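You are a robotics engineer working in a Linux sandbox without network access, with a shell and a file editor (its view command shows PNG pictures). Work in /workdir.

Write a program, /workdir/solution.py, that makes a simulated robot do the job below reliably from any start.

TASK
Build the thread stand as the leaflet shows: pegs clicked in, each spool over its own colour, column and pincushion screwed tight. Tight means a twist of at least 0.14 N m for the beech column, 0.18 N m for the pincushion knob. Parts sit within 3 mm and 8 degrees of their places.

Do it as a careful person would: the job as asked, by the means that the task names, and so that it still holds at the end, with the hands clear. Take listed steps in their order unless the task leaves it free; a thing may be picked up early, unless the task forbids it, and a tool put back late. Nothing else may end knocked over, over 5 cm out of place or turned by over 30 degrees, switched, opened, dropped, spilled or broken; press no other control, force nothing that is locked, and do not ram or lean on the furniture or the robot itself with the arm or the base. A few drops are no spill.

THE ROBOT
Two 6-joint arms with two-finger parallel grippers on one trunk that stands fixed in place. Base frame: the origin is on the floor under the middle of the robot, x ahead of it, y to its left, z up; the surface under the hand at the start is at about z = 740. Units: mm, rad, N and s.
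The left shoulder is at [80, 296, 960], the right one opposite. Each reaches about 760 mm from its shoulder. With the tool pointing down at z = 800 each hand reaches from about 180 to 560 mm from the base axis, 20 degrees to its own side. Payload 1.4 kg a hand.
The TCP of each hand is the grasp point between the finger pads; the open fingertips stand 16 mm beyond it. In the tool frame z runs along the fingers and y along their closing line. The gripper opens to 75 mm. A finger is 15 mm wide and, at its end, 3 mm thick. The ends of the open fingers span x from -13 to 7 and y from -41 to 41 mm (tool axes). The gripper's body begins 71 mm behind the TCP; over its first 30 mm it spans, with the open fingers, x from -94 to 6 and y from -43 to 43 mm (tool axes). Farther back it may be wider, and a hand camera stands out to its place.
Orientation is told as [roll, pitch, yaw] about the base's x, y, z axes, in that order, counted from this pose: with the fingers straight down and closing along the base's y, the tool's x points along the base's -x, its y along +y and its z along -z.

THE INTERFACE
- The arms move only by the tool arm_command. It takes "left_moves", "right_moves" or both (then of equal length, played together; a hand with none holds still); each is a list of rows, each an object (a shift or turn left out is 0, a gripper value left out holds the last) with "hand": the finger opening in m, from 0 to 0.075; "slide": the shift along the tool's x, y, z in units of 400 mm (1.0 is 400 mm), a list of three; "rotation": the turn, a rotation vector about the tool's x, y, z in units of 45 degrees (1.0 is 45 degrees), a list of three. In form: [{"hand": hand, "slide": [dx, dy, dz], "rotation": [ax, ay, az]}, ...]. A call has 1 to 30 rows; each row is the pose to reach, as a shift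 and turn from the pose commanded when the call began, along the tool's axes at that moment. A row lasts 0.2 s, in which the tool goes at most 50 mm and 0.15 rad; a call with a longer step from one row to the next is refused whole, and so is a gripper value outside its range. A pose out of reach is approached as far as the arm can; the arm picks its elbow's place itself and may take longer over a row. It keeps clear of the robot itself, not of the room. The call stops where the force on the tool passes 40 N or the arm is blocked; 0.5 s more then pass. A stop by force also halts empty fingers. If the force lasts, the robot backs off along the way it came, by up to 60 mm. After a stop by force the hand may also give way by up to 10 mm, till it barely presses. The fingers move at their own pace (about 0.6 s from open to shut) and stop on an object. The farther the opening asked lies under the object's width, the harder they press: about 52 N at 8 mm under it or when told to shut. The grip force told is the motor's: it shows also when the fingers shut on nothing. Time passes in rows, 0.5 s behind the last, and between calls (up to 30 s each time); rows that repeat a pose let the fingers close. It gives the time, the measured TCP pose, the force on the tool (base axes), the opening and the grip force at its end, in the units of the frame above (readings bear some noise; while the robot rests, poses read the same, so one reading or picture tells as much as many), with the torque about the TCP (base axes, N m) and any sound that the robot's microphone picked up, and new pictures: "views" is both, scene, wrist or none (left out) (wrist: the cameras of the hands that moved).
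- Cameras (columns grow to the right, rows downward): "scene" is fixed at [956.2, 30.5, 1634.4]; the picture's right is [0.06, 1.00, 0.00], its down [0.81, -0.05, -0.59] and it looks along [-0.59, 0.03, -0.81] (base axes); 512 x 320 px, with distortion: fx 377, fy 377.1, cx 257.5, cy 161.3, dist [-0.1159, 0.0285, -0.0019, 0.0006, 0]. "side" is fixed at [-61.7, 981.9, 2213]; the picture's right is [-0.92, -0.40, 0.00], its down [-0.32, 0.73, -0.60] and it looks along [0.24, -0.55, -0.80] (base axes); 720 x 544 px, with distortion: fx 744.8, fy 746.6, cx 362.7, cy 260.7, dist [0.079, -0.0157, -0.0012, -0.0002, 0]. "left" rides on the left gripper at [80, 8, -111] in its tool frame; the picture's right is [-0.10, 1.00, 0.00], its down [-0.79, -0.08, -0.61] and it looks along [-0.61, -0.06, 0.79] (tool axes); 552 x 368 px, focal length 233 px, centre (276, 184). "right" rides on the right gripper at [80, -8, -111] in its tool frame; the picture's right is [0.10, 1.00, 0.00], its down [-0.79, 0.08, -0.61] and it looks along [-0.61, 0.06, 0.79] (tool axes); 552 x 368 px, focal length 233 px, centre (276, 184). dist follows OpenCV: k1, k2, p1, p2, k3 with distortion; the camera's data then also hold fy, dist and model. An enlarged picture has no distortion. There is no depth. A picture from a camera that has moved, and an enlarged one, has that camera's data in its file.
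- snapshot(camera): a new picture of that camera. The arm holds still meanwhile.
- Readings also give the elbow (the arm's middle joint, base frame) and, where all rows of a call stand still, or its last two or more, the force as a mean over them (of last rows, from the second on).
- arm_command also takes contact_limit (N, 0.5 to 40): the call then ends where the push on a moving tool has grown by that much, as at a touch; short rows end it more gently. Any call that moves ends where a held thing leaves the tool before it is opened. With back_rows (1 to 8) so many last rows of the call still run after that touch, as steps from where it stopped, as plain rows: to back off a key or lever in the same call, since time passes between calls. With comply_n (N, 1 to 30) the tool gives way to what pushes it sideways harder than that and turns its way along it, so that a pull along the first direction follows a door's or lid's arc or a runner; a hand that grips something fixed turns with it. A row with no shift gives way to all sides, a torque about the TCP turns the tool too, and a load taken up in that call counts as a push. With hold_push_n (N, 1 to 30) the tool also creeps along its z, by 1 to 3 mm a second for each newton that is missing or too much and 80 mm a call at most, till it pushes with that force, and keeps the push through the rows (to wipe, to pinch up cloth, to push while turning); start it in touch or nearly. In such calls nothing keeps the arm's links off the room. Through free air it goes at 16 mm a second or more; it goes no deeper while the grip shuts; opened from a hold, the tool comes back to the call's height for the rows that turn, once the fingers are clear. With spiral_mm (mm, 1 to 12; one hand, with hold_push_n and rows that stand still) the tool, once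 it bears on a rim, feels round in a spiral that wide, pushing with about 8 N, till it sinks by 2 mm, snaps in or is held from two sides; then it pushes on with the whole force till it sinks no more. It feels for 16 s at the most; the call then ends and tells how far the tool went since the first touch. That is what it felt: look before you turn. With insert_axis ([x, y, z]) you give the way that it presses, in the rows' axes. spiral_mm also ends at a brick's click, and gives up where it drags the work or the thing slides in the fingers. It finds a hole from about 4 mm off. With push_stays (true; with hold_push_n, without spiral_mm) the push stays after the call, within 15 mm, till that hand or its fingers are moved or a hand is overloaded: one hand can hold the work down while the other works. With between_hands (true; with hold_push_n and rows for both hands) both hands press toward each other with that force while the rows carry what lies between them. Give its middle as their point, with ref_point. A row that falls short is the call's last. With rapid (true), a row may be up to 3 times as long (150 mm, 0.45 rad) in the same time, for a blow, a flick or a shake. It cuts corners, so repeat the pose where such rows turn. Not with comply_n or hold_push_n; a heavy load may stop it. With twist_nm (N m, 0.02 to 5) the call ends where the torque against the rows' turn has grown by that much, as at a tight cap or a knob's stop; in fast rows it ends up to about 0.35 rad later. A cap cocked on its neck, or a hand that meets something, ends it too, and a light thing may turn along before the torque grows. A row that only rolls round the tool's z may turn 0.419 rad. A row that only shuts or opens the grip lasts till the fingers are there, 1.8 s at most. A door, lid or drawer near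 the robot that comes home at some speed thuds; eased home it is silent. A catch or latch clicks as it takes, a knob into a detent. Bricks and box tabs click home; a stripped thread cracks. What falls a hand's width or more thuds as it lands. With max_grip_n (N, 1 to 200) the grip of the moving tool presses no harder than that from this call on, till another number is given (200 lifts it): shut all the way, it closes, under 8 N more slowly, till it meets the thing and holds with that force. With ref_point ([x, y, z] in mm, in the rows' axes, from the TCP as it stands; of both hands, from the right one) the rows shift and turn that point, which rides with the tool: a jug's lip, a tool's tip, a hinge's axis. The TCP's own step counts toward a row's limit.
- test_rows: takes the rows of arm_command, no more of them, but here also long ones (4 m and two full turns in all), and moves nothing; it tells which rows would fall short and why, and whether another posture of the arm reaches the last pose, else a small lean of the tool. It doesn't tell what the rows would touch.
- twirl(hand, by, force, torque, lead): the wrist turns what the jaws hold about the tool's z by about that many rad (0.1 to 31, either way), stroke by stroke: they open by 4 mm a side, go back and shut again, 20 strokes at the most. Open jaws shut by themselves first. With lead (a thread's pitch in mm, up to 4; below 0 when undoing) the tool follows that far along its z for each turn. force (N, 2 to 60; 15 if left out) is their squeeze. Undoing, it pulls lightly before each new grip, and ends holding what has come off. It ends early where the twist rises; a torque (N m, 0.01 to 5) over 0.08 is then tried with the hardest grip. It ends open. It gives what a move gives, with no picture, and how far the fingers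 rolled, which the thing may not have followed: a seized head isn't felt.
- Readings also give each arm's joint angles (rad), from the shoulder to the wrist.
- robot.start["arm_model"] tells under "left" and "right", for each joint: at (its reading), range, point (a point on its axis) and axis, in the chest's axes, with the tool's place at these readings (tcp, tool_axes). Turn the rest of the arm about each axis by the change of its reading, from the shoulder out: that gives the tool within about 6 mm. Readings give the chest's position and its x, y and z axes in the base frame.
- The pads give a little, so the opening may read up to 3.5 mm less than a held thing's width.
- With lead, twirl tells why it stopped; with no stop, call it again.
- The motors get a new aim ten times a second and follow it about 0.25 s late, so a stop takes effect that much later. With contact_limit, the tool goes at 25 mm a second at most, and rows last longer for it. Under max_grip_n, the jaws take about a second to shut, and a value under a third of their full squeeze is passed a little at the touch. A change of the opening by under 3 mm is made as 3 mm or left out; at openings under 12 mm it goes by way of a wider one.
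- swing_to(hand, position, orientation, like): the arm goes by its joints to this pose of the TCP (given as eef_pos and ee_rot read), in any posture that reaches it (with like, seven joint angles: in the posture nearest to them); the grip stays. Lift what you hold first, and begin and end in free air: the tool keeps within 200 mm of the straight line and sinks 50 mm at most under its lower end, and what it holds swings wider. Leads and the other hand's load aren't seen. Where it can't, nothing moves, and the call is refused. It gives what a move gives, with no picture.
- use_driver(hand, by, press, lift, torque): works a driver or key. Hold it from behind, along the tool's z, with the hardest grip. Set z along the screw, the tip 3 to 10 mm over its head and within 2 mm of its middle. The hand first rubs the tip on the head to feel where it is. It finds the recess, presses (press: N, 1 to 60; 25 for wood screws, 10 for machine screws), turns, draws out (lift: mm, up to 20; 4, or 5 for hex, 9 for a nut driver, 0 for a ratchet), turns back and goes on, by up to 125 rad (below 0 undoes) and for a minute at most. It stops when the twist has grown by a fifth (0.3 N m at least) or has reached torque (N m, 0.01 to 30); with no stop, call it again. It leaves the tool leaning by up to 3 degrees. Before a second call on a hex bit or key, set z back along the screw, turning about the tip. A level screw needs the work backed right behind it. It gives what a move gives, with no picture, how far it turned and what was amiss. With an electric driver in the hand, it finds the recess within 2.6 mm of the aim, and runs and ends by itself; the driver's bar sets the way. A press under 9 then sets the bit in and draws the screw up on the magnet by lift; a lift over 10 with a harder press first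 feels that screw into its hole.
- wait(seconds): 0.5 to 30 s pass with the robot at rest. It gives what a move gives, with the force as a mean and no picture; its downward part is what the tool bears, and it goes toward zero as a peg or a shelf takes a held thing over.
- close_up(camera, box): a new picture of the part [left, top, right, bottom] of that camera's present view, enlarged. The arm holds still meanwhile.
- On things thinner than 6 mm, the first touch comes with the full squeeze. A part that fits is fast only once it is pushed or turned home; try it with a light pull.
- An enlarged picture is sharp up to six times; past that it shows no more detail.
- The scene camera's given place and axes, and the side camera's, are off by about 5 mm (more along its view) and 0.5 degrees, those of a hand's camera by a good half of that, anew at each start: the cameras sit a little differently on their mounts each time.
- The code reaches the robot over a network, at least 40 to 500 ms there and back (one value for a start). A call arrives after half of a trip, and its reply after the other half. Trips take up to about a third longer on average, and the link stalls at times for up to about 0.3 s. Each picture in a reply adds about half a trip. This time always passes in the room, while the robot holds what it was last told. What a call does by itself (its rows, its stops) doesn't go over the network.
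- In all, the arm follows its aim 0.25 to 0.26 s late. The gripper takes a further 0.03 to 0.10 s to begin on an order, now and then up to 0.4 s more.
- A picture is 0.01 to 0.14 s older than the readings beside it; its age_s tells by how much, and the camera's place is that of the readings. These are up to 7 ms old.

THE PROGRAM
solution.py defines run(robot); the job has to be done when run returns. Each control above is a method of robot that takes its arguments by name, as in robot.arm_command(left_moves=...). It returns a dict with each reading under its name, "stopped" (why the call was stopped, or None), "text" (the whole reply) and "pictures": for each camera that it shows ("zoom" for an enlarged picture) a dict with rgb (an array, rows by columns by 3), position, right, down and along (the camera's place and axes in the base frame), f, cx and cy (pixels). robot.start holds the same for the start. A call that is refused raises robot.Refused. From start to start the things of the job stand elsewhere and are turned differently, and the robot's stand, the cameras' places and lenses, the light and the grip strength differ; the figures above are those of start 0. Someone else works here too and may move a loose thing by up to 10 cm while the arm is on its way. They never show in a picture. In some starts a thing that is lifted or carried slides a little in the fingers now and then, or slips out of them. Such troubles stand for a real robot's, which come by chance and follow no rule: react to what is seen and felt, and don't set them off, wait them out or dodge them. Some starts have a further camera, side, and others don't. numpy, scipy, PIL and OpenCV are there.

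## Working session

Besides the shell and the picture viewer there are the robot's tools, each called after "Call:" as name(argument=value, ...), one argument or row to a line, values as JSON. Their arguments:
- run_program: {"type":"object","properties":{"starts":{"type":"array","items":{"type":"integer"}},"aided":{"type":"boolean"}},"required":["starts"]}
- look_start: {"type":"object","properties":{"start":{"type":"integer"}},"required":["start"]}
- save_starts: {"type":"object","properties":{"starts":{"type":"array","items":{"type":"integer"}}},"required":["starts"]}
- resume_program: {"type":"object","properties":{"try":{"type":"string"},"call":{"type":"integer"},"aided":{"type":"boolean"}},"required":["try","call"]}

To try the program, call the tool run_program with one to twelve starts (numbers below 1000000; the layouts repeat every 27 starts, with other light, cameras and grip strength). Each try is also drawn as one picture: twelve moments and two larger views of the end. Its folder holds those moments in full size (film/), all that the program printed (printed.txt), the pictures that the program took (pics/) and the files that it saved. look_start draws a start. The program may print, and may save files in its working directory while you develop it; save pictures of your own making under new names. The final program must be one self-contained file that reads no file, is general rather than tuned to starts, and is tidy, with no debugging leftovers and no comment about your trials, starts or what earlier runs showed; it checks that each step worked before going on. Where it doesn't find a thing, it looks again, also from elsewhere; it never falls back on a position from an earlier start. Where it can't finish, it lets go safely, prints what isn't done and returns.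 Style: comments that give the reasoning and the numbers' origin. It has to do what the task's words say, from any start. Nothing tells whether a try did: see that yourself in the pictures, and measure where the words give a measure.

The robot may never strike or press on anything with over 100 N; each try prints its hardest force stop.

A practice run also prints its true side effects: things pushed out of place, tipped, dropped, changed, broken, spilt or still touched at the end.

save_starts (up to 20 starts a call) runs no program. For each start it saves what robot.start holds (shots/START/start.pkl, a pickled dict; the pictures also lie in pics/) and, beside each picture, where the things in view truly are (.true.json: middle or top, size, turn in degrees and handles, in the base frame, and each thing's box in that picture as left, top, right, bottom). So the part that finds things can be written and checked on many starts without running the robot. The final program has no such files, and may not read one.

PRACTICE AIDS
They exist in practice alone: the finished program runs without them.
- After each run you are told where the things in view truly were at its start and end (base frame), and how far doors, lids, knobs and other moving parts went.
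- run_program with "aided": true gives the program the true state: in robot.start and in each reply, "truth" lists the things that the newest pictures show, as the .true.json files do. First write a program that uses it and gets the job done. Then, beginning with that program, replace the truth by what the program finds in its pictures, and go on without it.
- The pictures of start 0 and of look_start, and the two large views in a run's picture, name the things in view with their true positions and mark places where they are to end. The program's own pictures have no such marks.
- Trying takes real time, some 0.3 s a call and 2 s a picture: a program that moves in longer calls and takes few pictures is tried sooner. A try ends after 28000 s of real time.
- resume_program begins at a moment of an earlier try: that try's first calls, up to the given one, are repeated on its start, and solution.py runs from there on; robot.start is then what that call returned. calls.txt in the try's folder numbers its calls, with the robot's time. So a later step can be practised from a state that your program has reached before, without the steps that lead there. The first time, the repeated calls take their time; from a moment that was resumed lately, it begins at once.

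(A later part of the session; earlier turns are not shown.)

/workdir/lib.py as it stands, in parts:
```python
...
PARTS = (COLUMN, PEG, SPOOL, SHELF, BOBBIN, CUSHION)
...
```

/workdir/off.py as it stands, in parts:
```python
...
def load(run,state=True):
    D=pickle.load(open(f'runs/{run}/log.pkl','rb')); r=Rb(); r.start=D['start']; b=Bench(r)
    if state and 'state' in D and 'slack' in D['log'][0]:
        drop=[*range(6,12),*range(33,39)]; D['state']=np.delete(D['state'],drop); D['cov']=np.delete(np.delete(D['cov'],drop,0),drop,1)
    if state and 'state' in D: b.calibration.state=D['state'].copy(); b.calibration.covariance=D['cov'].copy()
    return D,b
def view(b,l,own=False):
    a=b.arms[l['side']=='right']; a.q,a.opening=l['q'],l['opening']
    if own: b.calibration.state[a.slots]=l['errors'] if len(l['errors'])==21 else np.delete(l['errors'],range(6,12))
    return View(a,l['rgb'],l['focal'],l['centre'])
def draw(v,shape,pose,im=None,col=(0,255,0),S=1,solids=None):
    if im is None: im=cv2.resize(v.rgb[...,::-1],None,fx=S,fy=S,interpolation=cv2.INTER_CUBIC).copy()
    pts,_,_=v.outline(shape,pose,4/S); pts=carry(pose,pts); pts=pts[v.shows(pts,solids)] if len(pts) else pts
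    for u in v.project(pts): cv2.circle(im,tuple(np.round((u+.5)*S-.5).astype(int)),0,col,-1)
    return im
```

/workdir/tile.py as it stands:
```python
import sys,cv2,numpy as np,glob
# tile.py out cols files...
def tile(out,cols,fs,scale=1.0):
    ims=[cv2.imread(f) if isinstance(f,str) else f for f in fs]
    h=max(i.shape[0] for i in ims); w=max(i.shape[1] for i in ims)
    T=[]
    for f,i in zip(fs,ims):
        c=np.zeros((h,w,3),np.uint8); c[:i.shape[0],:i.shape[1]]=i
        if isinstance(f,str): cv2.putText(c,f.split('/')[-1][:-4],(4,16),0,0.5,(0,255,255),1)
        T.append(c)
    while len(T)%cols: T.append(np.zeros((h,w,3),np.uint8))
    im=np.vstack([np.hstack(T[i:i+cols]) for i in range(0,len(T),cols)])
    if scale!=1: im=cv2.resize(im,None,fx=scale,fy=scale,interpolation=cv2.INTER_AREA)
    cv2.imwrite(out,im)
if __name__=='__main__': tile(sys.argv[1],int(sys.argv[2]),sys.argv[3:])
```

Call:
run_program(
  starts=[1,8,18,25,14],
)

```text
start 1: the program ran to its end; ended at 169 s after 88 calls; force stops 0; side effects: none; picture: runs/017_start1/film.png
truly, at the start (base frame, mm): thread stand base middle [505.0, 45.0, 760.0], turned -86.0 degrees; cotton spool middle [510.0, -274.0, 764.0], turned -140.0 degrees; cotton spool middle [344.0, -111.0, 760.0], turned -165.0 degrees; cotton spool middle [606.0, -296.0, 764.0], turned 179.0 degrees; cotton spool middle [382.0, -245.0, 764.0], turned 37.0 degrees; cotton spool middle [386.0, -329.0, 764.0], turned 167.0 degrees; bobbin shelf middle [594.0, 278.0, 757.0], turned -68.0 degrees; pink bobbin middle [536.0, -198.0, 750.0], turned 144.0 degrees; pink bobbin middle [579.0, -229.0, 750.0], turned -164.0 degrees; pink bobbin middle [548.0, -354.0, 750.0], turned 1.0 degrees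; beech column middle [606.0, 408.0, 796.0], turned -88.0 degrees; spool peg middle [406.0, 408.0, 780.0], turned -88.0 degrees; spool peg middle [408.0, 323.0, 780.0], turned -88.0 degrees; spool peg middle [410.0, 238.0, 780.0], turned -88.0 degrees; spool peg middle [487.0, 370.0, 780.0], turned -88.0 degrees; spool peg middle [489.0, 280.0, 780.0], turned -88.0 degrees
truly, at the end (base frame, mm): thread stand base middle [505.0, 45.0, 760.0], turned -86.0 degrees; cotton spool middle [510.0, -274.0, 764.0], turned -140.0 degrees; cotton spool middle [344.0, -111.0, 760.0], turned -165.0 degrees; cotton spool middle [606.0, -296.0, 764.0], turned 179.0 degrees; cotton spool middle [382.0, -245.0, 764.0], turned 37.0 degrees; cotton spool middle [386.0, -329.0, 764.0], turned 167.0 degrees; bobbin shelf middle [594.0, 278.0, 757.0], turned -68.0 degrees; pink bobbin middle [536.0, -198.0, 750.0], turned 144.0 degrees; pink bobbin middle [579.0, -229.0, 750.0], turned -164.0 degrees; pink bobbin middle [548.0, -354.0, 750.0], turned 1.0 degrees; beech column middle [606.0, 408.0, 796.0], turned -88.0 degrees; spool peg middle [406.0, 408.0, 780.0], turned -88.0 degrees; spool peg middle [408.0, 323.0, 780.0], turned -88.0 degrees; spool peg middle [410.0, 238.0, 780.0], turned -88.0 degrees; spool peg middle [487.0, 370.0, 780.0], turned -88.0 degrees; spool peg middle [489.0, 280.0, 780.0], turned -88.0 degrees

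start 8: the program ran to its end; ended at 174 s after 89 calls; force stops 0; side effects: none; picture: runs/017_start8/film.png
truly, at the start (base frame, mm): thread stand base middle [518.0, -75.0, 760.0], turned -104.0 degrees; cotton spool middle [565.0, -337.0, 764.0], turned -94.0 degrees; cotton spool middle [373.0, -291.0, 764.0], turned -115.0 degrees; cotton spool middle [452.0, -437.0, 764.0], turned 161.0 degrees; cotton spool middle [476.0, -368.0, 764.0], turned 175.0 degrees; cotton spool middle [396.0, -459.0, 764.0], turned -92.0 degrees; bobbin shelf middle [619.0, 149.0, 757.0], turned -70.0 degrees; pink bobbin middle [367.0, -182.0, 746.0], turned -57.0 degrees; pink bobbin middle [606.0, -342.0, 758.0], turned -92.0 degrees; pink bobbin middle [531.0, -418.0, 750.0], turned -6.0 degrees; beech column middle [636.0, 279.0, 796.0], turned -90.0 degrees; spool peg middle [436.0, 286.0, 780.0], turned -90.0 degrees; spool peg middle [435.0, 201.0, 780.0], turned -90.0 degrees; spool peg middle [434.0, 116.0, 780.0], turned -90.0 degrees; spool peg middle [515.0, 245.0, 780.0], turned -90.0 degrees; spool peg middle [515.0, 155.0, 780.0], turned -90.0 degrees
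truly, at the end (base frame, mm): thread stand base middle [465.0, -98.0, 760.0], turned -105.0 degrees; cotton spool middle [565.0, -337.0, 764.0], turned -94.0 degrees; cotton spool middle [373.0, -291.0, 764.0], turned -115.0 degrees; cotton spool middle [452.0, -437.0, 764.0], turned 161.0 degrees; cotton spool middle [476.0, -368.0, 764.0], turned 175.0 degrees; cotton spool middle [396.0, -459.0, 764.0], turned -92.0 degrees; bobbin shelf middle [619.0, 149.0, 757.0], turned -70.0 degrees; pink bobbin middle [367.0, -182.0, 746.0], turned -57.0 degrees; pink bobbin middle [606.0, -342.0, 758.0], turned -92.0 degrees; pink bobbin middle [531.0, -418.0, 750.0], turned -6.0 degrees; beech column middle [636.0, 279.0, 796.0], turned -90.0 degrees; spool peg middle [436.0, 286.0, 780.0], turned -90.0 degrees; spool peg middle [435.0, 201.0, 780.0], turned -90.0 degrees; spool peg middle [434.0, 116.0, 780.0], turned -90.0 degrees; spool peg middle [515.0, 245.0, 780.0], turned -90.0 degrees; spool peg middle [515.0, 155.0, 780.0], turned -90.0 degrees

start 18: the program ran to its end; ended at 173 s after 89 calls; force stops 0; side effects: none; picture: runs/017_start18/film.png
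truly, at the start (base frame, mm): thread stand base middle [443.0, 106.0, 760.0], turned -31.0 degrees; cotton spool middle [490.0, -135.0, 764.0], turned -90.0 degrees; cotton spool middle [637.0, 81.0, 760.0], turned 48.0 degrees; cotton spool middle [409.0, -158.0, 764.0], turned -135.0 degrees; cotton spool middle [418.0, -214.0, 764.0], turned 11.0 degrees; cotton spool middle [552.0, -277.0, 764.0], turned 3.0 degrees; bobbin shelf middle [609.0, 360.0, 757.0], turned -69.0 degrees; pink bobbin middle [403.0, -57.0, 754.0], turned -156.0 degrees; pink bobbin middle [453.0, -278.0, 750.0], turned 156.0 degrees; pink bobbin middle [614.0, -191.0, 750.0], turned -5.0 degrees; beech column middle [622.0, 490.0, 796.0], turned -89.0 degrees; spool peg middle [422.0, 491.0, 780.0], turned -89.0 degrees; spool peg middle [423.0, 406.0, 780.0], turned -89.0 degrees; spool peg middle [425.0, 321.0, 780.0], turned -89.0 degrees; spool peg middle [502.0, 453.0, 780.0], turned -89.0 degrees; spool peg middle [504.0, 363.0, 780.0], turned -89.0 degrees
truly, at the end (base frame, mm): thread stand base middle [443.0, 106.0, 760.0], turned -31.0 degrees; cotton spool middle [490.0, -135.0, 764.0], turned -90.0 degrees; cotton spool middle [637.0, 81.0, 760.0], turned 48.0 degrees; cotton spool middle [409.0, -158.0, 764.0], turned -135.0 degrees; cotton spool middle [418.0, -214.0, 764.0], turned 11.0 degrees; cotton spool middle [552.0, -277.0, 764.0], turned 3.0 degrees; bobbin shelf middle [609.0, 360.0, 757.0], turned -69.0 degrees; pink bobbin middle [403.0, -57.0, 754.0], turned -156.0 degrees; pink bobbin middle [453.0, -278.0, 750.0], turned 156.0 degrees; pink bobbin middle [614.0, -191.0, 750.0], turned -5.0 degrees; beech column middle [622.0, 490.0, 796.0], turned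 -89.0 degrees; spool peg middle [422.0, 491.0, 780.0], turned -89.0 degrees; spool peg middle [423.0, 406.0, 780.0], turned -89.0 degrees; spool peg middle [425.0, 321.0, 780.0], turned -89.0 degrees; spool peg middle [502.0, 453.0, 780.0], turned -89.0 degrees; spool peg middle [504.0, 363.0, 780.0], turned -89.0 degrees

start 25: the program ran to its end; ended at 208 s after 88 calls; force stops 0; side effects: none; picture: runs/017_start25/film.png
truly, at the start (base frame, mm): thread stand base middle [507.0, 52.0, 760.0], turned -78.0 degrees; cotton spool middle [383.0, -311.0, 764.0], turned 172.0 degrees; cotton spool middle [427.0, -153.0, 764.0], turned -108.0 degrees; cotton spool middle [523.0, -316.0, 764.0], turned 34.0 degrees; cotton spool middle [440.0, -258.0, 764.0], turned 70.0 degrees; cotton spool middle [389.0, -257.0, 764.0], turned 89.0 degrees; bobbin shelf middle [619.0, 301.0, 757.0], turned -68.0 degrees; pink bobbin middle [500.0, -118.0, 750.0], turned -143.0 degrees; pink bobbin middle [485.0, -232.0, 750.0], turned -62.0 degrees; pink bobbin middle [565.0, -240.0, 758.0], turned -89.0 degrees; beech column middle [629.0, 432.0, 796.0], turned -88.0 degrees; spool peg middle [429.0, 430.0, 780.0], turned -88.0 degrees; spool peg middle [432.0, 345.0, 780.0], turned -88.0 degrees; spool peg middle [435.0, 260.0, 780.0], turned -88.0 degrees; spool peg middle [511.0, 393.0, 780.0], turned -88.0 degrees; spool peg middle [514.0, 303.0, 780.0], turned -88.0 degrees
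truly, at the end (base frame, mm): thread stand base middle [507.0, 52.0, 760.0], turned -78.0 degrees; cotton spool middle [383.0, -311.0, 764.0], turned 172.0 degrees; cotton spool middle [427.0, -153.0, 764.0], turned -108.0 degrees; cotton spool middle [523.0, -316.0, 764.0], turned 34.0 degrees; cotton spool middle [440.0, -258.0, 764.0], turned 70.0 degrees; cotton spool middle [389.0, -257.0, 764.0], turned 89.0 degrees; bobbin shelf middle [619.0, 301.0, 757.0], turned -68.0 degrees; pink bobbin middle [500.0, -118.0, 750.0], turned -143.0 degrees; pink bobbin middle [485.0, -232.0, 750.0], turned -62.0 degrees; pink bobbin middle [565.0, -240.0, 758.0], turned -89.0 degrees; beech column middle [629.0, 432.0, 796.0], turned -88.0 degrees; spool peg middle [429.0, 430.0, 780.0], turned -88.0 degrees; spool peg middle [432.0, 345.0, 780.0], turned -88.0 degrees; spool peg middle [435.0, 260.0, 780.0], turned -88.0 degrees; spool peg middle [511.0, 393.0, 780.0], turned -88.0 degrees; spool peg middle [514.0, 303.0, 780.0], turned -88.0 degrees

start 14: the program ran to its end; ended at 181 s after 90 calls; force stops 0; side effects: none; picture: runs/017_start14/film.png
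truly, at the start (base frame, mm): thread stand base middle [441.0, 116.0, 760.0], turned -105.0 degrees; cotton spool middle [520.0, -160.0, 764.0], turned -58.0 degrees; cotton spool middle [314.0, -29.0, 760.0], turned -126.0 degrees; cotton spool middle [570.0, -196.0, 764.0], turned 5.0 degrees; cotton spool middle [327.0, -258.0, 764.0], turned 103.0 degrees; cotton spool middle [381.0, -257.0, 764.0], turned 30.0 degrees; bobbin shelf middle [560.0, 360.0, 757.0], turned -72.0 degrees; pink bobbin middle [301.0, 64.0, 746.0], turned -70.0 degrees; pink bobbin middle [358.0, -135.0, 750.0], turned -73.0 degrees; pink bobbin middle [480.0, -240.0, 750.0], turned 106.0 degrees; beech column middle [579.0, 490.0, 796.0], turned -92.0 degrees; spool peg middle [379.0, 501.0, 780.0], turned -92.0 degrees; spool peg middle [376.0, 416.0, 780.0], turned -92.0 degrees; spool peg middle [374.0, 331.0, 780.0], turned -92.0 degrees; spool peg middle [458.0, 458.0, 780.0], turned -92.0 degrees; spool peg middle [455.0, 368.0, 780.0], turned -92.0 degrees
truly, at the end (base frame, mm): thread stand base middle [441.0, 116.0, 760.0], turned -105.0 degrees; cotton spool middle [520.0, -160.0, 764.0], turned -58.0 degrees; cotton spool middle [314.0, -29.0, 760.0], turned -126.0 degrees; cotton spool middle [570.0, -196.0, 764.0], turned 5.0 degrees; cotton spool middle [327.0, -258.0, 764.0], turned 103.0 degrees; cotton spool middle [381.0, -257.0, 764.0], turned 30.0 degrees; bobbin shelf middle [560.0, 360.0, 757.0], turned -72.0 degrees; pink bobbin middle [281.0, 6.0, 746.0], turned -61.0 degrees; pink bobbin middle [358.0, -135.0, 750.0], turned -73.0 degrees; pink bobbin middle [480.0, -240.0, 750.0], turned 106.0 degrees; beech column middle [579.0, 490.0, 796.0],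 turned -92.0 degrees; spool peg middle [379.0, 501.0, 780.0], turned -92.0 degrees; spool peg middle [376.0, 416.0, 780.0], turned -92.0 degrees; spool peg middle [374.0, 331.0, 780.0], turned -92.0 degrees; spool peg middle [458.0, 458.0, 780.0], turned -92.0 degrees; spool peg middle [455.0, 368.0, 780.0], turned -92.0 degrees
```

```bash
cd /workdir; cut -c1-120 runs/017_start1/notes.txt; cat > t3.py <<'E'
from off import *
K={k.name:k for k in PARTS}
ims=[]
for s in (1,8):
    D,b=load(f'017_start{s}'); seen={}
    for l in D['log']:
        if l['tag']=='photo' and l['kind'] in (('spool','bobbin','pincushion') if s==1 else ('peg','column','shelf')):
            seen[l['kind']]=seen.get(l['kind'],0)+1
            if seen[l['kind']]<=2:
                v=view(b,l,True); ims.append(draw(v,K[l['kind']].shape,l['pose']))
tile('v/ph.png',3,ims,1)
E
python3 t3.py
```

```text
left lags [[9.0, 31.0, 13.0, 22.0, 20.0, 18.0], [11.0, 33.0, 24.0, 18.0, 20.0, 13.0]]
 arrive [0.52 0.34 1.49] [-0.03 -0.19 -0.15]
 arrive [-0.69 -0.03  2.35] [0.47 0.11 0.79]
 arrive [-0.09 -0.91  8.26] [-0.11 -0.66 -0.16]
 arrive [-1.67 -3.33  5.14] [-0.55 -0.52 -1.18]
shelf 0.78 [604.88 274.32 748.46]
shelf 0.77 [609.55 277.67 742.36]
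peg 0.49 [502.25 278.7  746.77]
peg 0.59 [503.44 294.23 746.55]
column 0.12 [607.25 396.98 744.34]
column 0.15 [615.21 422.27 742.82]
right lags [[10.0, 28.0, 15.0, 26.0, 18.0, 18.0], [11.0, 34.0, 26.0, 22.0, 21.0, 15.0]]
 arrive [-1.49 -0.02  1.04] [-0.37 -0.1   0.68]
 arrive [0.88 0.56 3.85] [ 0.   -0.69 -0.47]
 arrive [-0.29 -0.76 -2.51] [-0.35  0.46  0.53]
 arrive [-2.31  1.64 -7.66] [ 0.13  1.24 -0.04]
bobbin 0.37 [ 552.04 -191.57  742.4 ]
bobbin 0.39 [ 552.77 -189.87  742.26]
bobbin 0.65 [ 563.24 -348.77  745.26]
bobbin 0.76 [ 563.19 -347.67  745.09]
spool 0.60 [ 353.45 -106.69  741.57]
spool 0.52 [ 351.19 -107.91  741.14]
pincushion 0.33 [ 494.42 -345.98  744.93]
pincushion 0.43 [ 493.31 -347.77  747.91]
spool 0.40 [ 619.33 -289.03  744.9 ]
spool 0.49 [ 619.27 -290.66  744.64]
```

View /workdir/v/ph.png

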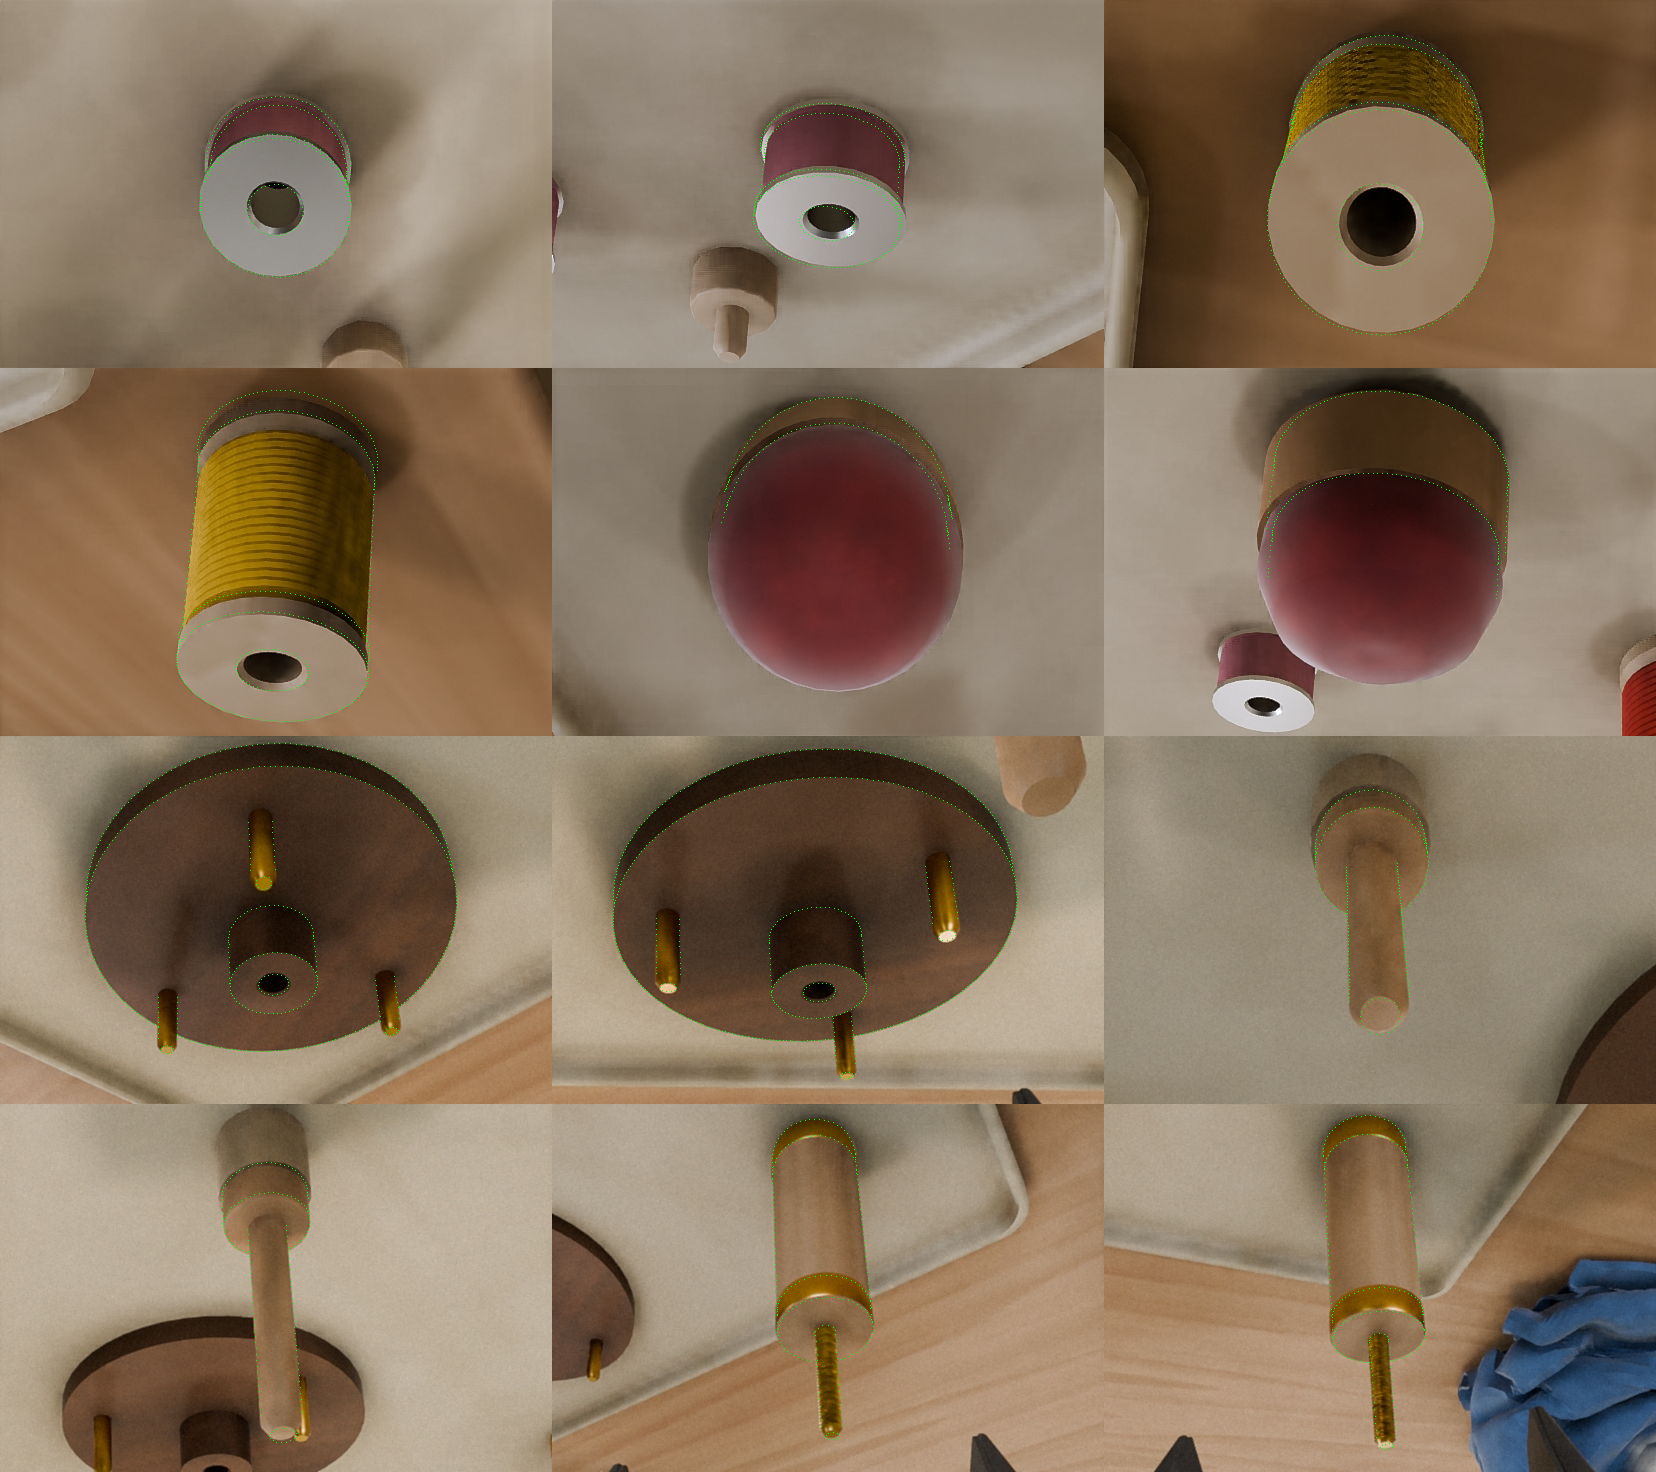

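```bash
cd /workdir && ls && wc -l src/* && cat src/p1_geometry.py src/p2_arm.py
```

```text
a1.py
a2.py
a3.py
a4.py
a5.py
a6.py
b1.py
b2.py
ba.py
build.py
cal12.py
det.py
geo.py
lib.py
mos.py
off.py
pics
runs
shots
solution.py
src
start0
t1.py
t2.py
t3.py
t4.py
t5.py
t6.py
t7.py
t8.py
t9.py
tile.py
tr.py
v
   32 src/dev.py
   27 src/e1.py
   26 src/e2.py
   24 src/e3.py
   35 src/e4.py
   31 src/e5.py
   28 src/e6.py
   66 src/exp_lib.py
  159 src/p1_geometry.py
  280 src/p2_arm.py
  234 src/p3_parts.py
  172 src/p4_vision.py
  139 src/p5_bench.py
   59 src/p6_plan.py
   83 src/vis0.py
   79 src/x_col.py
   41 src/x_lib.py
   44 src/x_peg.py
   43 src/x_photo.py
   28 src/x_survey.py
   17 src/x_tmp.py
 1647 total
"""Builds the thread stand in the leaflet's order: column, pegs, spools, shelf, bobbins, pincushion.

The arms are soft and their readings lie centimetres off, so everything rests on the hand cameras.
Models of the parts are fitted to the edges in the pictures. Each such sighting both places the part
and corrects a model of the arm's errors. A part is always measured in the fingers and its seat in
the same view before it goes on, and is looked at again afterwards.

Units are mm, rad, N and N m. A pose is a 4 x 4 matrix; most functions also take stacks of them.
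"""
import cv2
import numpy as np
from scipy.optimize import linear_sum_assignment
from scipy.spatial import ConvexHull
from scipy.spatial.transform import Rotation

X, Y, Z = np.eye(3)
inv = np.linalg.inv
norm = np.linalg.norm


class Setback(Exception):
    """A step did not work out; the caller may look again and try anew."""


# ---------------------------------------------------------------------------------------- poses

def shift(vector):
    vector = np.asarray(vector, float)
    pose = np.tile(np.eye(4), vector.shape[:-1] + (1, 1))
    pose[..., :3, 3] = vector
    return pose


def turn(vector):
    """The pose that turns by a rotation vector."""
    vector = np.asarray(vector, float)
    pose = shift(0 * vector)
    matrices = Rotation.from_rotvec(vector.reshape(-1, 3)).as_matrix()
    pose[..., :3, :3] = matrices.reshape(vector.shape + (3,))
    return pose


def about(axis, angle):
    return turn(np.multiply.outer(angle, axis))


def carry(pose, points):
    return points @ np.swapaxes(pose[..., :3, :3], -1, -2) + pose[..., None, :3, 3]


def difference(pose, origin):
    """The shift and the rotation vector, in the outer axes, that lead from origin to pose."""
    matrices = pose[..., :3, :3] @ np.swapaxes(origin[..., :3, :3], -1, -2)
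    vectors = Rotation.from_matrix(matrices.reshape(-1, 3, 3)).as_rotvec()
    return np.concatenate([(pose - origin)[..., :3, 3], vectors.reshape(matrices.shape[:-1])], -1)


def displaced(pose, step):
    """The inverse of difference."""
    moved = turn(step[..., 3:]) @ pose
    moved[..., :3, 3] = pose[..., :3, 3] + step[..., :3]
    return moved


def tilt_of(pose):
    return np.arccos(np.clip(pose[..., 2, 2], -1, 1))


def yaw_of(pose):
    return np.arctan2(pose[..., 1, 0] - pose[..., 0, 1], pose[..., 0, 0] + pose[..., 1, 1])


def grid(*axes):
    """All combinations of the values on the axes, one to a row."""
    return np.stack(np.meshgrid(*axes, indexing="ij"), -1).reshape(-1, len(axes)).astype(float)


def span(half, step):
    return step * np.arange(-round(half / step), round(half / step) + 1)


def circle(radius, count):
    angles = np.arange(count) * 2 * np.pi / count
    return radius * np.c_[np.cos(angles), np.sin(angles)]


# ---------------------------------------------------------------------------------------- the arm's chain
# The lengths and limits are those of robot.start["arm_model"], put in closed form so that thousands
# of hand poses can be weighed at once. The joints are heading, shoulder, elbow, wrist pitch, wrist
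# yaw and roll; the first four move the wrist in one upright plane.

HEADING, SHOULDER, ELBOW, PITCH, YAW, ROLL = range(6)
MOUNT = np.array([60.0, 300.0, 0.0])             # the left heading axis, from the chest
SHOULDER_OUT, UPPER_ARM, FOREARM, WRIST = 20.0, 264.0, 252.24, 74.0
STRAIGHT = 0.2403                                # the elbow's reading when it is stretched
FLANGE_TO_TCP = shift([44.0, 0.0, 166.33])
DOWN = np.diag([-1.0, 1.0, -1.0, 1.0])           # the tool at roll, pitch and yaw 0
# The joints' ranges. The heading is kept to the front and the elbow to its bent side.
LOWEST = np.array([-1.8, -1.52, STRAIGHT + 0.05, -1.52, -1.52, -2.04])
HIGHEST = np.array([1.8, 2.04, 3.03, 1.52, 1.52, 2.04])
# A pose keeps this far inside them, as the commands have to lead the joints. The elbow keeps further
# from stretched, where it could no longer move the hand outward.
RESERVE = np.array([0.08, 0.08, 0.2, 0.08, 0.08, 0.08])


def unfold(q):
    """Joint angles -> heading, the wrist's reach and height, the hand's pitch, wrist yaw, roll."""
    heading, shoulder, elbow, pitch, yaw, roll = np.moveaxis(q, -1, 0)
    forearm = shoulder + elbow - STRAIGHT
    reach = UPPER_ARM * np.sin(shoulder) + FOREARM * np.sin(forearm)
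    height = UPPER_ARM * np.cos(shoulder) + FOREARM * np.cos(forearm)
    return np.stack([heading, reach, height, shoulder + elbow + pitch - np.pi, yaw, roll], -1)


def fold(unfolded, least_bend=0.0):
    """The inverse of unfold. A wrist that is too far out keeps its height and is drawn in."""
    heading, reach, height, hand, yaw, roll = np.moveaxis(unfolded, -1, 0)
    squares, product = UPPER_ARM ** 2 + FOREARM ** 2, 2 * UPPER_ARM * FOREARM
    reach = np.minimum(reach, np.sqrt(np.maximum(squares + product * np.cos(least_bend) - height ** 2, 0)))
    bend = np.arccos(np.clip((reach ** 2 + height ** 2 - squares) / product, -1, 1))
    shoulder = np.arctan2(reach, height) - np.arctan2(FOREARM * np.sin(bend), UPPER_ARM + FOREARM * np.cos(bend))
    elbow = bend + STRAIGHT
    return np.stack([heading, shoulder, elbow, hand + np.pi - shoulder - elbow, yaw, roll], -1)


def chain(q):
    """The tool's pose, from the arm's mount, if the arm were as its drawing says."""
    heading, reach, height, hand, yaw, roll = np.moveaxis(unfold(q), -1, 0)
    wrist = shift(np.stack([SHOULDER_OUT + reach, 0 * reach, height], -1))
    return (about(Z, heading) @ wrist @ about(Y, hand) @ shift(-WRIST * Z)
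            @ about(X, yaw) @ about(Z, roll) @ DOWN @ FLANGE_TO_TCP)


def unchain(pose):
    """The inverse of chain. A pose out of reach gives a stretched elbow."""
    flange = pose @ inv(FLANGE_TO_TCP) @ DOWN
    heading = np.arctan2(flange[..., 1, 3], flange[..., 0, 3])
    flange = about(Z, -heading) @ flange
    hand = np.arctan2(flange[..., 0, 2], flange[..., 2, 2])
    return fold(np.stack([heading,
                          flange[..., 0, 3] - SHOULDER_OUT + WRIST * np.sin(hand),
                          flange[..., 2, 3] + WRIST * np.cos(hand),
                          hand,
                          np.arcsin(np.clip(-flange[..., 1, 2], -1, 1)),
                          np.arctan2(flange[..., 1, 0], flange[..., 1, 1])], -1))


def jacobian(q):
    return difference(chain(q + 1e-5 * np.eye(6)), chain(q)).T / 1e-5


def leeway(q):
    """How far the joint nearest to a limit is from it; below 0 the pose can't be held."""
    return (np.minimum(q - LOWEST, HIGHEST - q) - RESERVE).min(-1)


def hand_turn(yaw, lean):
    """The hand pointing down, its fingers leaning away from its camera, turned by yaw."""
    return about(Z, yaw) @ about(Y, -np.asarray(lean)) @ DOWN


# ---------------------------------------------------------------------------------------- calibration

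class Calibration:
    """A Kalman filter over the errors of both arms and the places of the things that stand upright.

    A thing stays put and level while a camera moves round it; that is all the filter goes by.
    """

    OFFSET, SAG = slice(0, 6), slice(6, 9)
    MOUNT_SHIFT, MOUNT_TURN, CAMERA_SHIFT, CAMERA_TURN = (slice(i, i + 3) for i in (9, 12, 15, 18))
    # The spreads cover the errors that the robot's description owns up to: 2 to 6 degrees at the
    # hand, and about 3 mm and 0.3 degrees at its camera's mount.
    SPREAD = np.repeat([0.05, 0.015, 10.0, 0.025, 2.0, 0.005], [6, 3, 3, 3, 3, 3])
    # What the model leaves unexplained in one sighting (mm and rad).
    UNEXPLAINED = np.diag(np.repeat([0.5, 0.002], 3) ** 2)

    def __init__(self):
        self.state = np.zeros(0)
        self.covariance = np.zeros((0, 0))

    def enrol(self, values, spreads):
        """Adds unknowns and returns their indices."""
        slots = len(self.state) + np.arange(len(values))
        self.state = np.r_[self.state, values]
        self.covariance = np.pad(self.covariance, (0, len(values)))
        self.loosen(slots, spreads)
        return slots

    def loosen(self, slots, spreads):
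        self.covariance[slots, slots] += np.square(spreads)

    def update(self, slots, misfit, noise, gate=30.0):
        """Makes misfit(state[slots]) small. Returns False, and changes nothing, if it is past belief."""
        state = self.state
        for _ in range(3):
            values = misfit(state[slots] + np.vstack([0 * slots, 1e-5 * np.eye(len(slots))]))
            slope = (values[1:] - values[0]).T / 1e-5
            surprise = slope @ (state - self.state)[slots] - values[0]
            cross = self.covariance[:, slots] @ slope.T
            weight = inv(slope @ cross[slots] + noise)
            state = self.state + cross @ weight @ surprise
        if surprise @ weight @ surprise > gate:
            return False
        self.state = state
        self.covariance -= cross @ weight @ cross.T
        self.covariance = (self.covariance + self.covariance.T) / 2
        return True


# ---------------------------------------------------------------------------------------- the arms

class Arm:
    """One arm, steered joint by joint.

    Friction makes each joint trail its command by a nearly constant angle, a centimetre or more at the
    hand. So a command leads the wanted angle by that lag, which is learnt from move to move.
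    """

    LAG = np.array([0.013, 0.033, 0.027, 0.026, 0.022, 0.020])   # read off free moves
    STIFFNESS = np.array([70.0, 76.0, 76.0, 9.0, 9.0, 4.8])      # N m / rad, from pressing on the table
    # The readings are the motors'. Against the hand camera's picture, a motor runs ahead of its link by
    # a share of its own lag, and by its gear's play.
    WIND_UP = np.array([0.13, 0.055, 0.055, 0.10, 0.11, 0.11])
    PLAY = np.array([0.0022, 0.0, 0.0, 0.0007, 0.0013, 0.0013])
    KICK_YIELD = 0.45                                            # a joint moves by this share of a kick's excess
    WIDEST = 75.0

    def __init__(self, robot, side, calibration):
        self.robot, self.side, self.calibration = robot, side, calibration
        self.sign = 1.0 if side == "left" else -1.0
        self.mount = shift(np.round(robot.start["chest position"]) + MOUNT * [1, self.sign, 1])
        self.slots = calibration.enrol(0 * Calibration.SPREAD, Calibration.SPREAD)
        self.lags = np.array([self.LAG, self.LAG])               # going up and going down
        self.kicks = 0.006 + self.lags                           # the least kicks that move the joints
        self.command = None                                      # in joint angles; None while it isn't known
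        self.read(robot.start)
        self.held, self.grasp = None, None                       # the thing in the fingers; its pose in the tool's axes
        self.heard = ""
        picture = robot.start["pictures"][side]
        camera = shift(picture["position"])
        axes = np.transpose([picture[name] for name in ("right", "down", "along")])
        camera[:3, :3] = Rotation.from_matrix(axes).as_matrix()
        self.lens = inv(self.mount @ chain(self.reading)) @ camera
        self.focal, self.centre = picture["f"], np.array([picture["cx"], picture["cy"]])
        self.size = np.array(np.shape(picture["rgb"])[1::-1])

    def read(self, reply):
        """Takes the joint angles from a reply. They come in steps of 0.1 degree; the position refines them."""
        raw = reply[self.side + "_joint angles"]
        q = np.array([-self.sign * raw[0], raw[1], raw[3], raw[4],
                      self.sign * (raw[5] - np.pi / 2), self.sign * raw[6]])
        told = shift(reply[self.side + "_eef_pos"])
        told[:3, :3] = Rotation.from_euler("xyz", reply[self.side + "_ee_rot"]).as_matrix()
        weights = 1 / np.repeat([0.1, 0.0006], 3)
        slope = jacobian(q) * weights[:, None]
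        error = difference(told @ DOWN, self.mount @ chain(q)) * weights
        self.reading = q + np.linalg.solve(slope.T @ slope + np.eye(6) / 0.0006 ** 2, slope.T @ error)
        load = 0 if self.command is None else self.command - self.reading
        self.q = self.reading - self.WIND_UP * load - self.PLAY * np.tanh(load / 0.003)
        self.opening = reply[self.side + "_width"]
        self.force = np.array(reply[self.side + "_force"])
        self.moment = np.array(reply[self.side + "_moment"])

    # ---- where the hand truly is

    @staticmethod
    def true_angles(errors, q):
        """The links' angles with the motors' offsets and the sag under the arm's weight."""
        unfolded = unfold(q)
        hand = -130 * np.sin(unfolded[..., 3])          # the hand's weight acts about 130 mm below the wrist
        whole = unfolded[..., 1] + hand
        levers = np.stack([whole, whole - UPPER_ARM * np.sin(q[..., SHOULDER]), hand], -1) / 400
        angles = q + errors[..., Calibration.OFFSET]
        angles[..., SHOULDER:YAW] += errors[..., Calibration.SAG] * levers
        return angles

    def true_mount(self, errors):
        return self.mount @ shift(errors[..., Calibration.MOUNT_SHIFT]) @ turn(errors[..., Calibration.MOUNT_TURN])

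    def true_lens(self, errors):
        return shift(errors[..., Calibration.CAMERA_SHIFT]) @ self.lens @ turn(errors[..., Calibration.CAMERA_TURN])

    def true_tool(self, errors, q):
        return self.true_mount(errors) @ chain(self.true_angles(errors, q))

    @property
    def errors(self):
        return self.calibration.state[self.slots]

    def tool(self, q=None):
        return self.true_tool(self.errors, self.q if q is None else q)

    def locate(self, point, q=None):
        """Where a point of the tool is in the room."""
        return carry(self.tool(q), point[None])[..., 0, :]

    def joints(self, pose):
        """The angles at which the tool truly has this pose."""
        q = wanted = unchain(inv(self.true_mount(self.errors)) @ pose)
        for _ in range(3):
            q = q + wanted - self.true_angles(self.errors, q)
        return q

    def margin(self, pose):
        """The leeway at this pose; out of reach stays out of reach, whatever the elbow's offset."""
        bend = unchain(inv(self.true_mount(self.errors)) @ pose)[..., ELBOW] - (LOWEST + RESERVE)[ELBOW]
        return np.minimum(leeway(self.joints(pose)), bend)

    # ---- commands

    def resume(self):
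        """Makes the command known again, at the start or after a stop, without moving the hand."""
        pose = self.mount @ chain(self.reading)
        angles = Rotation.from_matrix((pose @ DOWN)[:3, :3]).as_euler("xyz")
        reply = self.robot.swing_to(hand=self.side, position=pose[:3, 3].tolist(), orientation=angles.tolist())
        self.command = self.reading
        self.read(reply)

    def play(self, commands, opening=None, **limits):
        """Sends joint commands, a row each, split where a row would pass 50 mm or 0.15 rad."""
        if self.command is None:
            self.resume()
        rows = [self.command]
        for command in np.clip(commands, LOWEST, HIGHEST):
            step = difference(chain(command), chain(rows[-1]))
            count = int(max(norm(step[:3]) / 47, norm(step[3:]) / 0.142)) + 1
            rows.extend(np.linspace(rows[-1], command, count + 1)[1:])
        for first in range(1, len(rows), 30):
            batch = np.array(rows[first:first + 30])
            steps = difference(inv(chain(self.command)) @ chain(batch), np.eye(4))
            moves = [{"slide": (step[:3] / 400).tolist(), "rotation": (step[3:] / (np.pi / 4)).tolist()}
                     for step in steps]
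            if opening is not None:
                moves[0]["hand"] = min(opening, self.WIDEST) / 1000
            reply = self.robot.arm_command(**{self.side + "_moves": moves}, **limits)
            trouble = reply["stopped"] or ("out of reach" in reply["text"] and "out of reach")
            self.command = None if trouble else batch[-1]
            self.read(reply)
            self.heard += reply["text"]
            if trouble:
                raise Setback(f"the {self.side} arm was stopped: {trouble}")

    def lead(self, path):
        """The commands that make the joints follow a path, and the way each joint's last run went."""
        steps = np.diff(np.vstack([self.q, path]), axis=0)
        sense = np.sign(steps) * (abs(steps).sum(0) > 0.004)      # smaller steps can't be made this way
        for row in range(1, len(sense)):
            sense[row] = np.where(abs(steps[row]) > 1e-5, sense[row], sense[row - 1])
        lags = np.where(sense > 0, self.lags[0], self.lags[1]) * sense
        last_run = (np.cumprod(sense[::-1] == sense[-1], axis=0) * steps[::-1]).sum(0)
        return np.vstack([self.q + 0.7 * lags[0], path + lags]), last_run

    def glide(self, path, opening=None, free=True):
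        """Follows joint angles, a row each, and ends without load. A move through free air tells the lags."""
        commands, last_run = self.lead(path)
        self.play([*commands, commands[-1], commands[-1], path[-1]], opening)
        if free:
            short = np.clip((path[-1] - self.q) * np.sign(last_run), -0.01, 0.01)
            self.lags += 0.5 * short * np.array([last_run > 0.015, last_run < -0.015])
            self.lags = np.clip(self.lags, 0.3 * self.LAG, 2 * self.LAG)

    def relax(self, opening=None):
        """Takes all load off the joints; then, if an opening is given, moves the fingers."""
        if self.command is None or (abs(self.command - self.q) > 0.5 * self.LAG).any():
            self.play([self.q] * 2)
        if opening is not None:
            self.play([self.q] * 4, opening)

    def line(self, pose, speed=12.0, **options):
        """Takes the tool straight to a pose, by speed mm a row at most."""
        start = self.tool()
        step = difference(pose, start)
        count = int(1.5 * max(norm(step[:3]), 320 * norm(step[3:])) / speed) + 2
        poses = displaced(start, np.outer(ease(count), step))
        self.glide(fold(unfold(self.joints(poses)), least_bend=0.12), **options)

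    # The last millimetres. A joint that is led slowly sticks and then jumps by 2 to 6 mm at the hand, but a
    # short kick moves it by less. Heading and elbow rest meanwhile: the wrist does the aiming, which tilts
    # the hand by a degree at most, and the shoulder alone swings the hand down on a known arc.

    def poised(self, pose, height):
        """The tool's pose from which the shoulder alone lowers it by height to this pose."""
        q = self.joints(pose)
        q[SHOULDER] += height / jacobian(q)[2, SHOULDER]
        return self.tool(q)

    def solve(self, point, target):
        """The angles that take a point of the tool to a target by shoulder and wrist alone."""
        q, free = self.q.copy(), [SHOULDER, PITCH, YAW]
        for _ in range(4):
            slope = (self.locate(point, q + 1e-5 * np.eye(6)[free]) - self.locate(point, q)).T / 1e-5
            q[free] += np.linalg.solve(slope, target - self.locate(point, q))
        return q

    def kick(self, step):
        """Moves joints by a few milliradians, with a command that lasts for one row only."""
        start, sense = self.q, np.sign(step)
        ways = np.array([sense > 0, sense < 0])
        kick = (self.kicks * ways).sum(0) + np.minimum(abs(step), 0.02) / self.KICK_YIELD
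        self.play([start + sense * kick, start + step, start + step])
        short = np.clip(abs(step) - sense * (self.q - start), -0.004, 0.004)
        self.kicks = np.clip(self.kicks + ways * 0.4 * short / self.KICK_YIELD, 0.5 * self.LAG, 2.2 * self.LAG)

    def aim(self, point, target, within, height=0.0, leeway=1.0):
        """Brings a point of the tool onto the shoulder's arc through a target, height (give or take leeway) above it."""
        for _ in range(8):
            step = self.solve(point, target) - self.q
            rise = -jacobian(self.q)[2, SHOULDER]
            step[SHOULDER] -= height / rise
            # The fingertips are 260 mm from the wrist.
            step *= abs(step) * (0, rise / leeway, 0, 260 / within, 260 / within, 0) > 1
            if not step.any():
                break
            self.kick(step)

    def bearing(self, force, point, q):
        """The commands' share that makes a point of the tool press down with a force."""
        slope = (self.locate(point, q + 1e-5 * np.eye(6)) - self.locate(point, q))[:, 2] / 1e-5
        return -force * slope / 1000 / self.STIFFNESS

    def lower(self, height):
        """Swings the hand down by the shoulder alone. What stops it short bears 0.4 N for each millimetre."""
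        step = -height / jacobian(self.q)[2, SHOULDER]
        self.play(self.q + np.outer(self.lags[0, SHOULDER] + step * np.minimum(np.arange(7) / 4, 1), np.eye(6)[SHOULDER]))

    def press(self, force, point, wiggle=0.0):
        """Presses a point of the tool down on what it touches, while the wrist urges it round with wiggle N."""
        command = self.q + self.bearing(force, point, self.q) + self.lags[0] * np.eye(6)[SHOULDER]
        rows = list(np.linspace(self.command, command, 4)[1:])
        if wiggle:
            size = self.LAG + 0.26 * wiggle / self.STIFFNESS
            rows.extend(command + size * (circle(1.0, 6) @ np.eye(6)[[PITCH, YAW]])[[*range(6), *range(5, -1, -1)]])
        self.play([*rows, command, command])


def ease(count):
    """Shares of a way for count rows, with a gentle start and end."""
    return (1 - np.cos(np.linspace(0, np.pi, count + 1)[1:])) / 2
```

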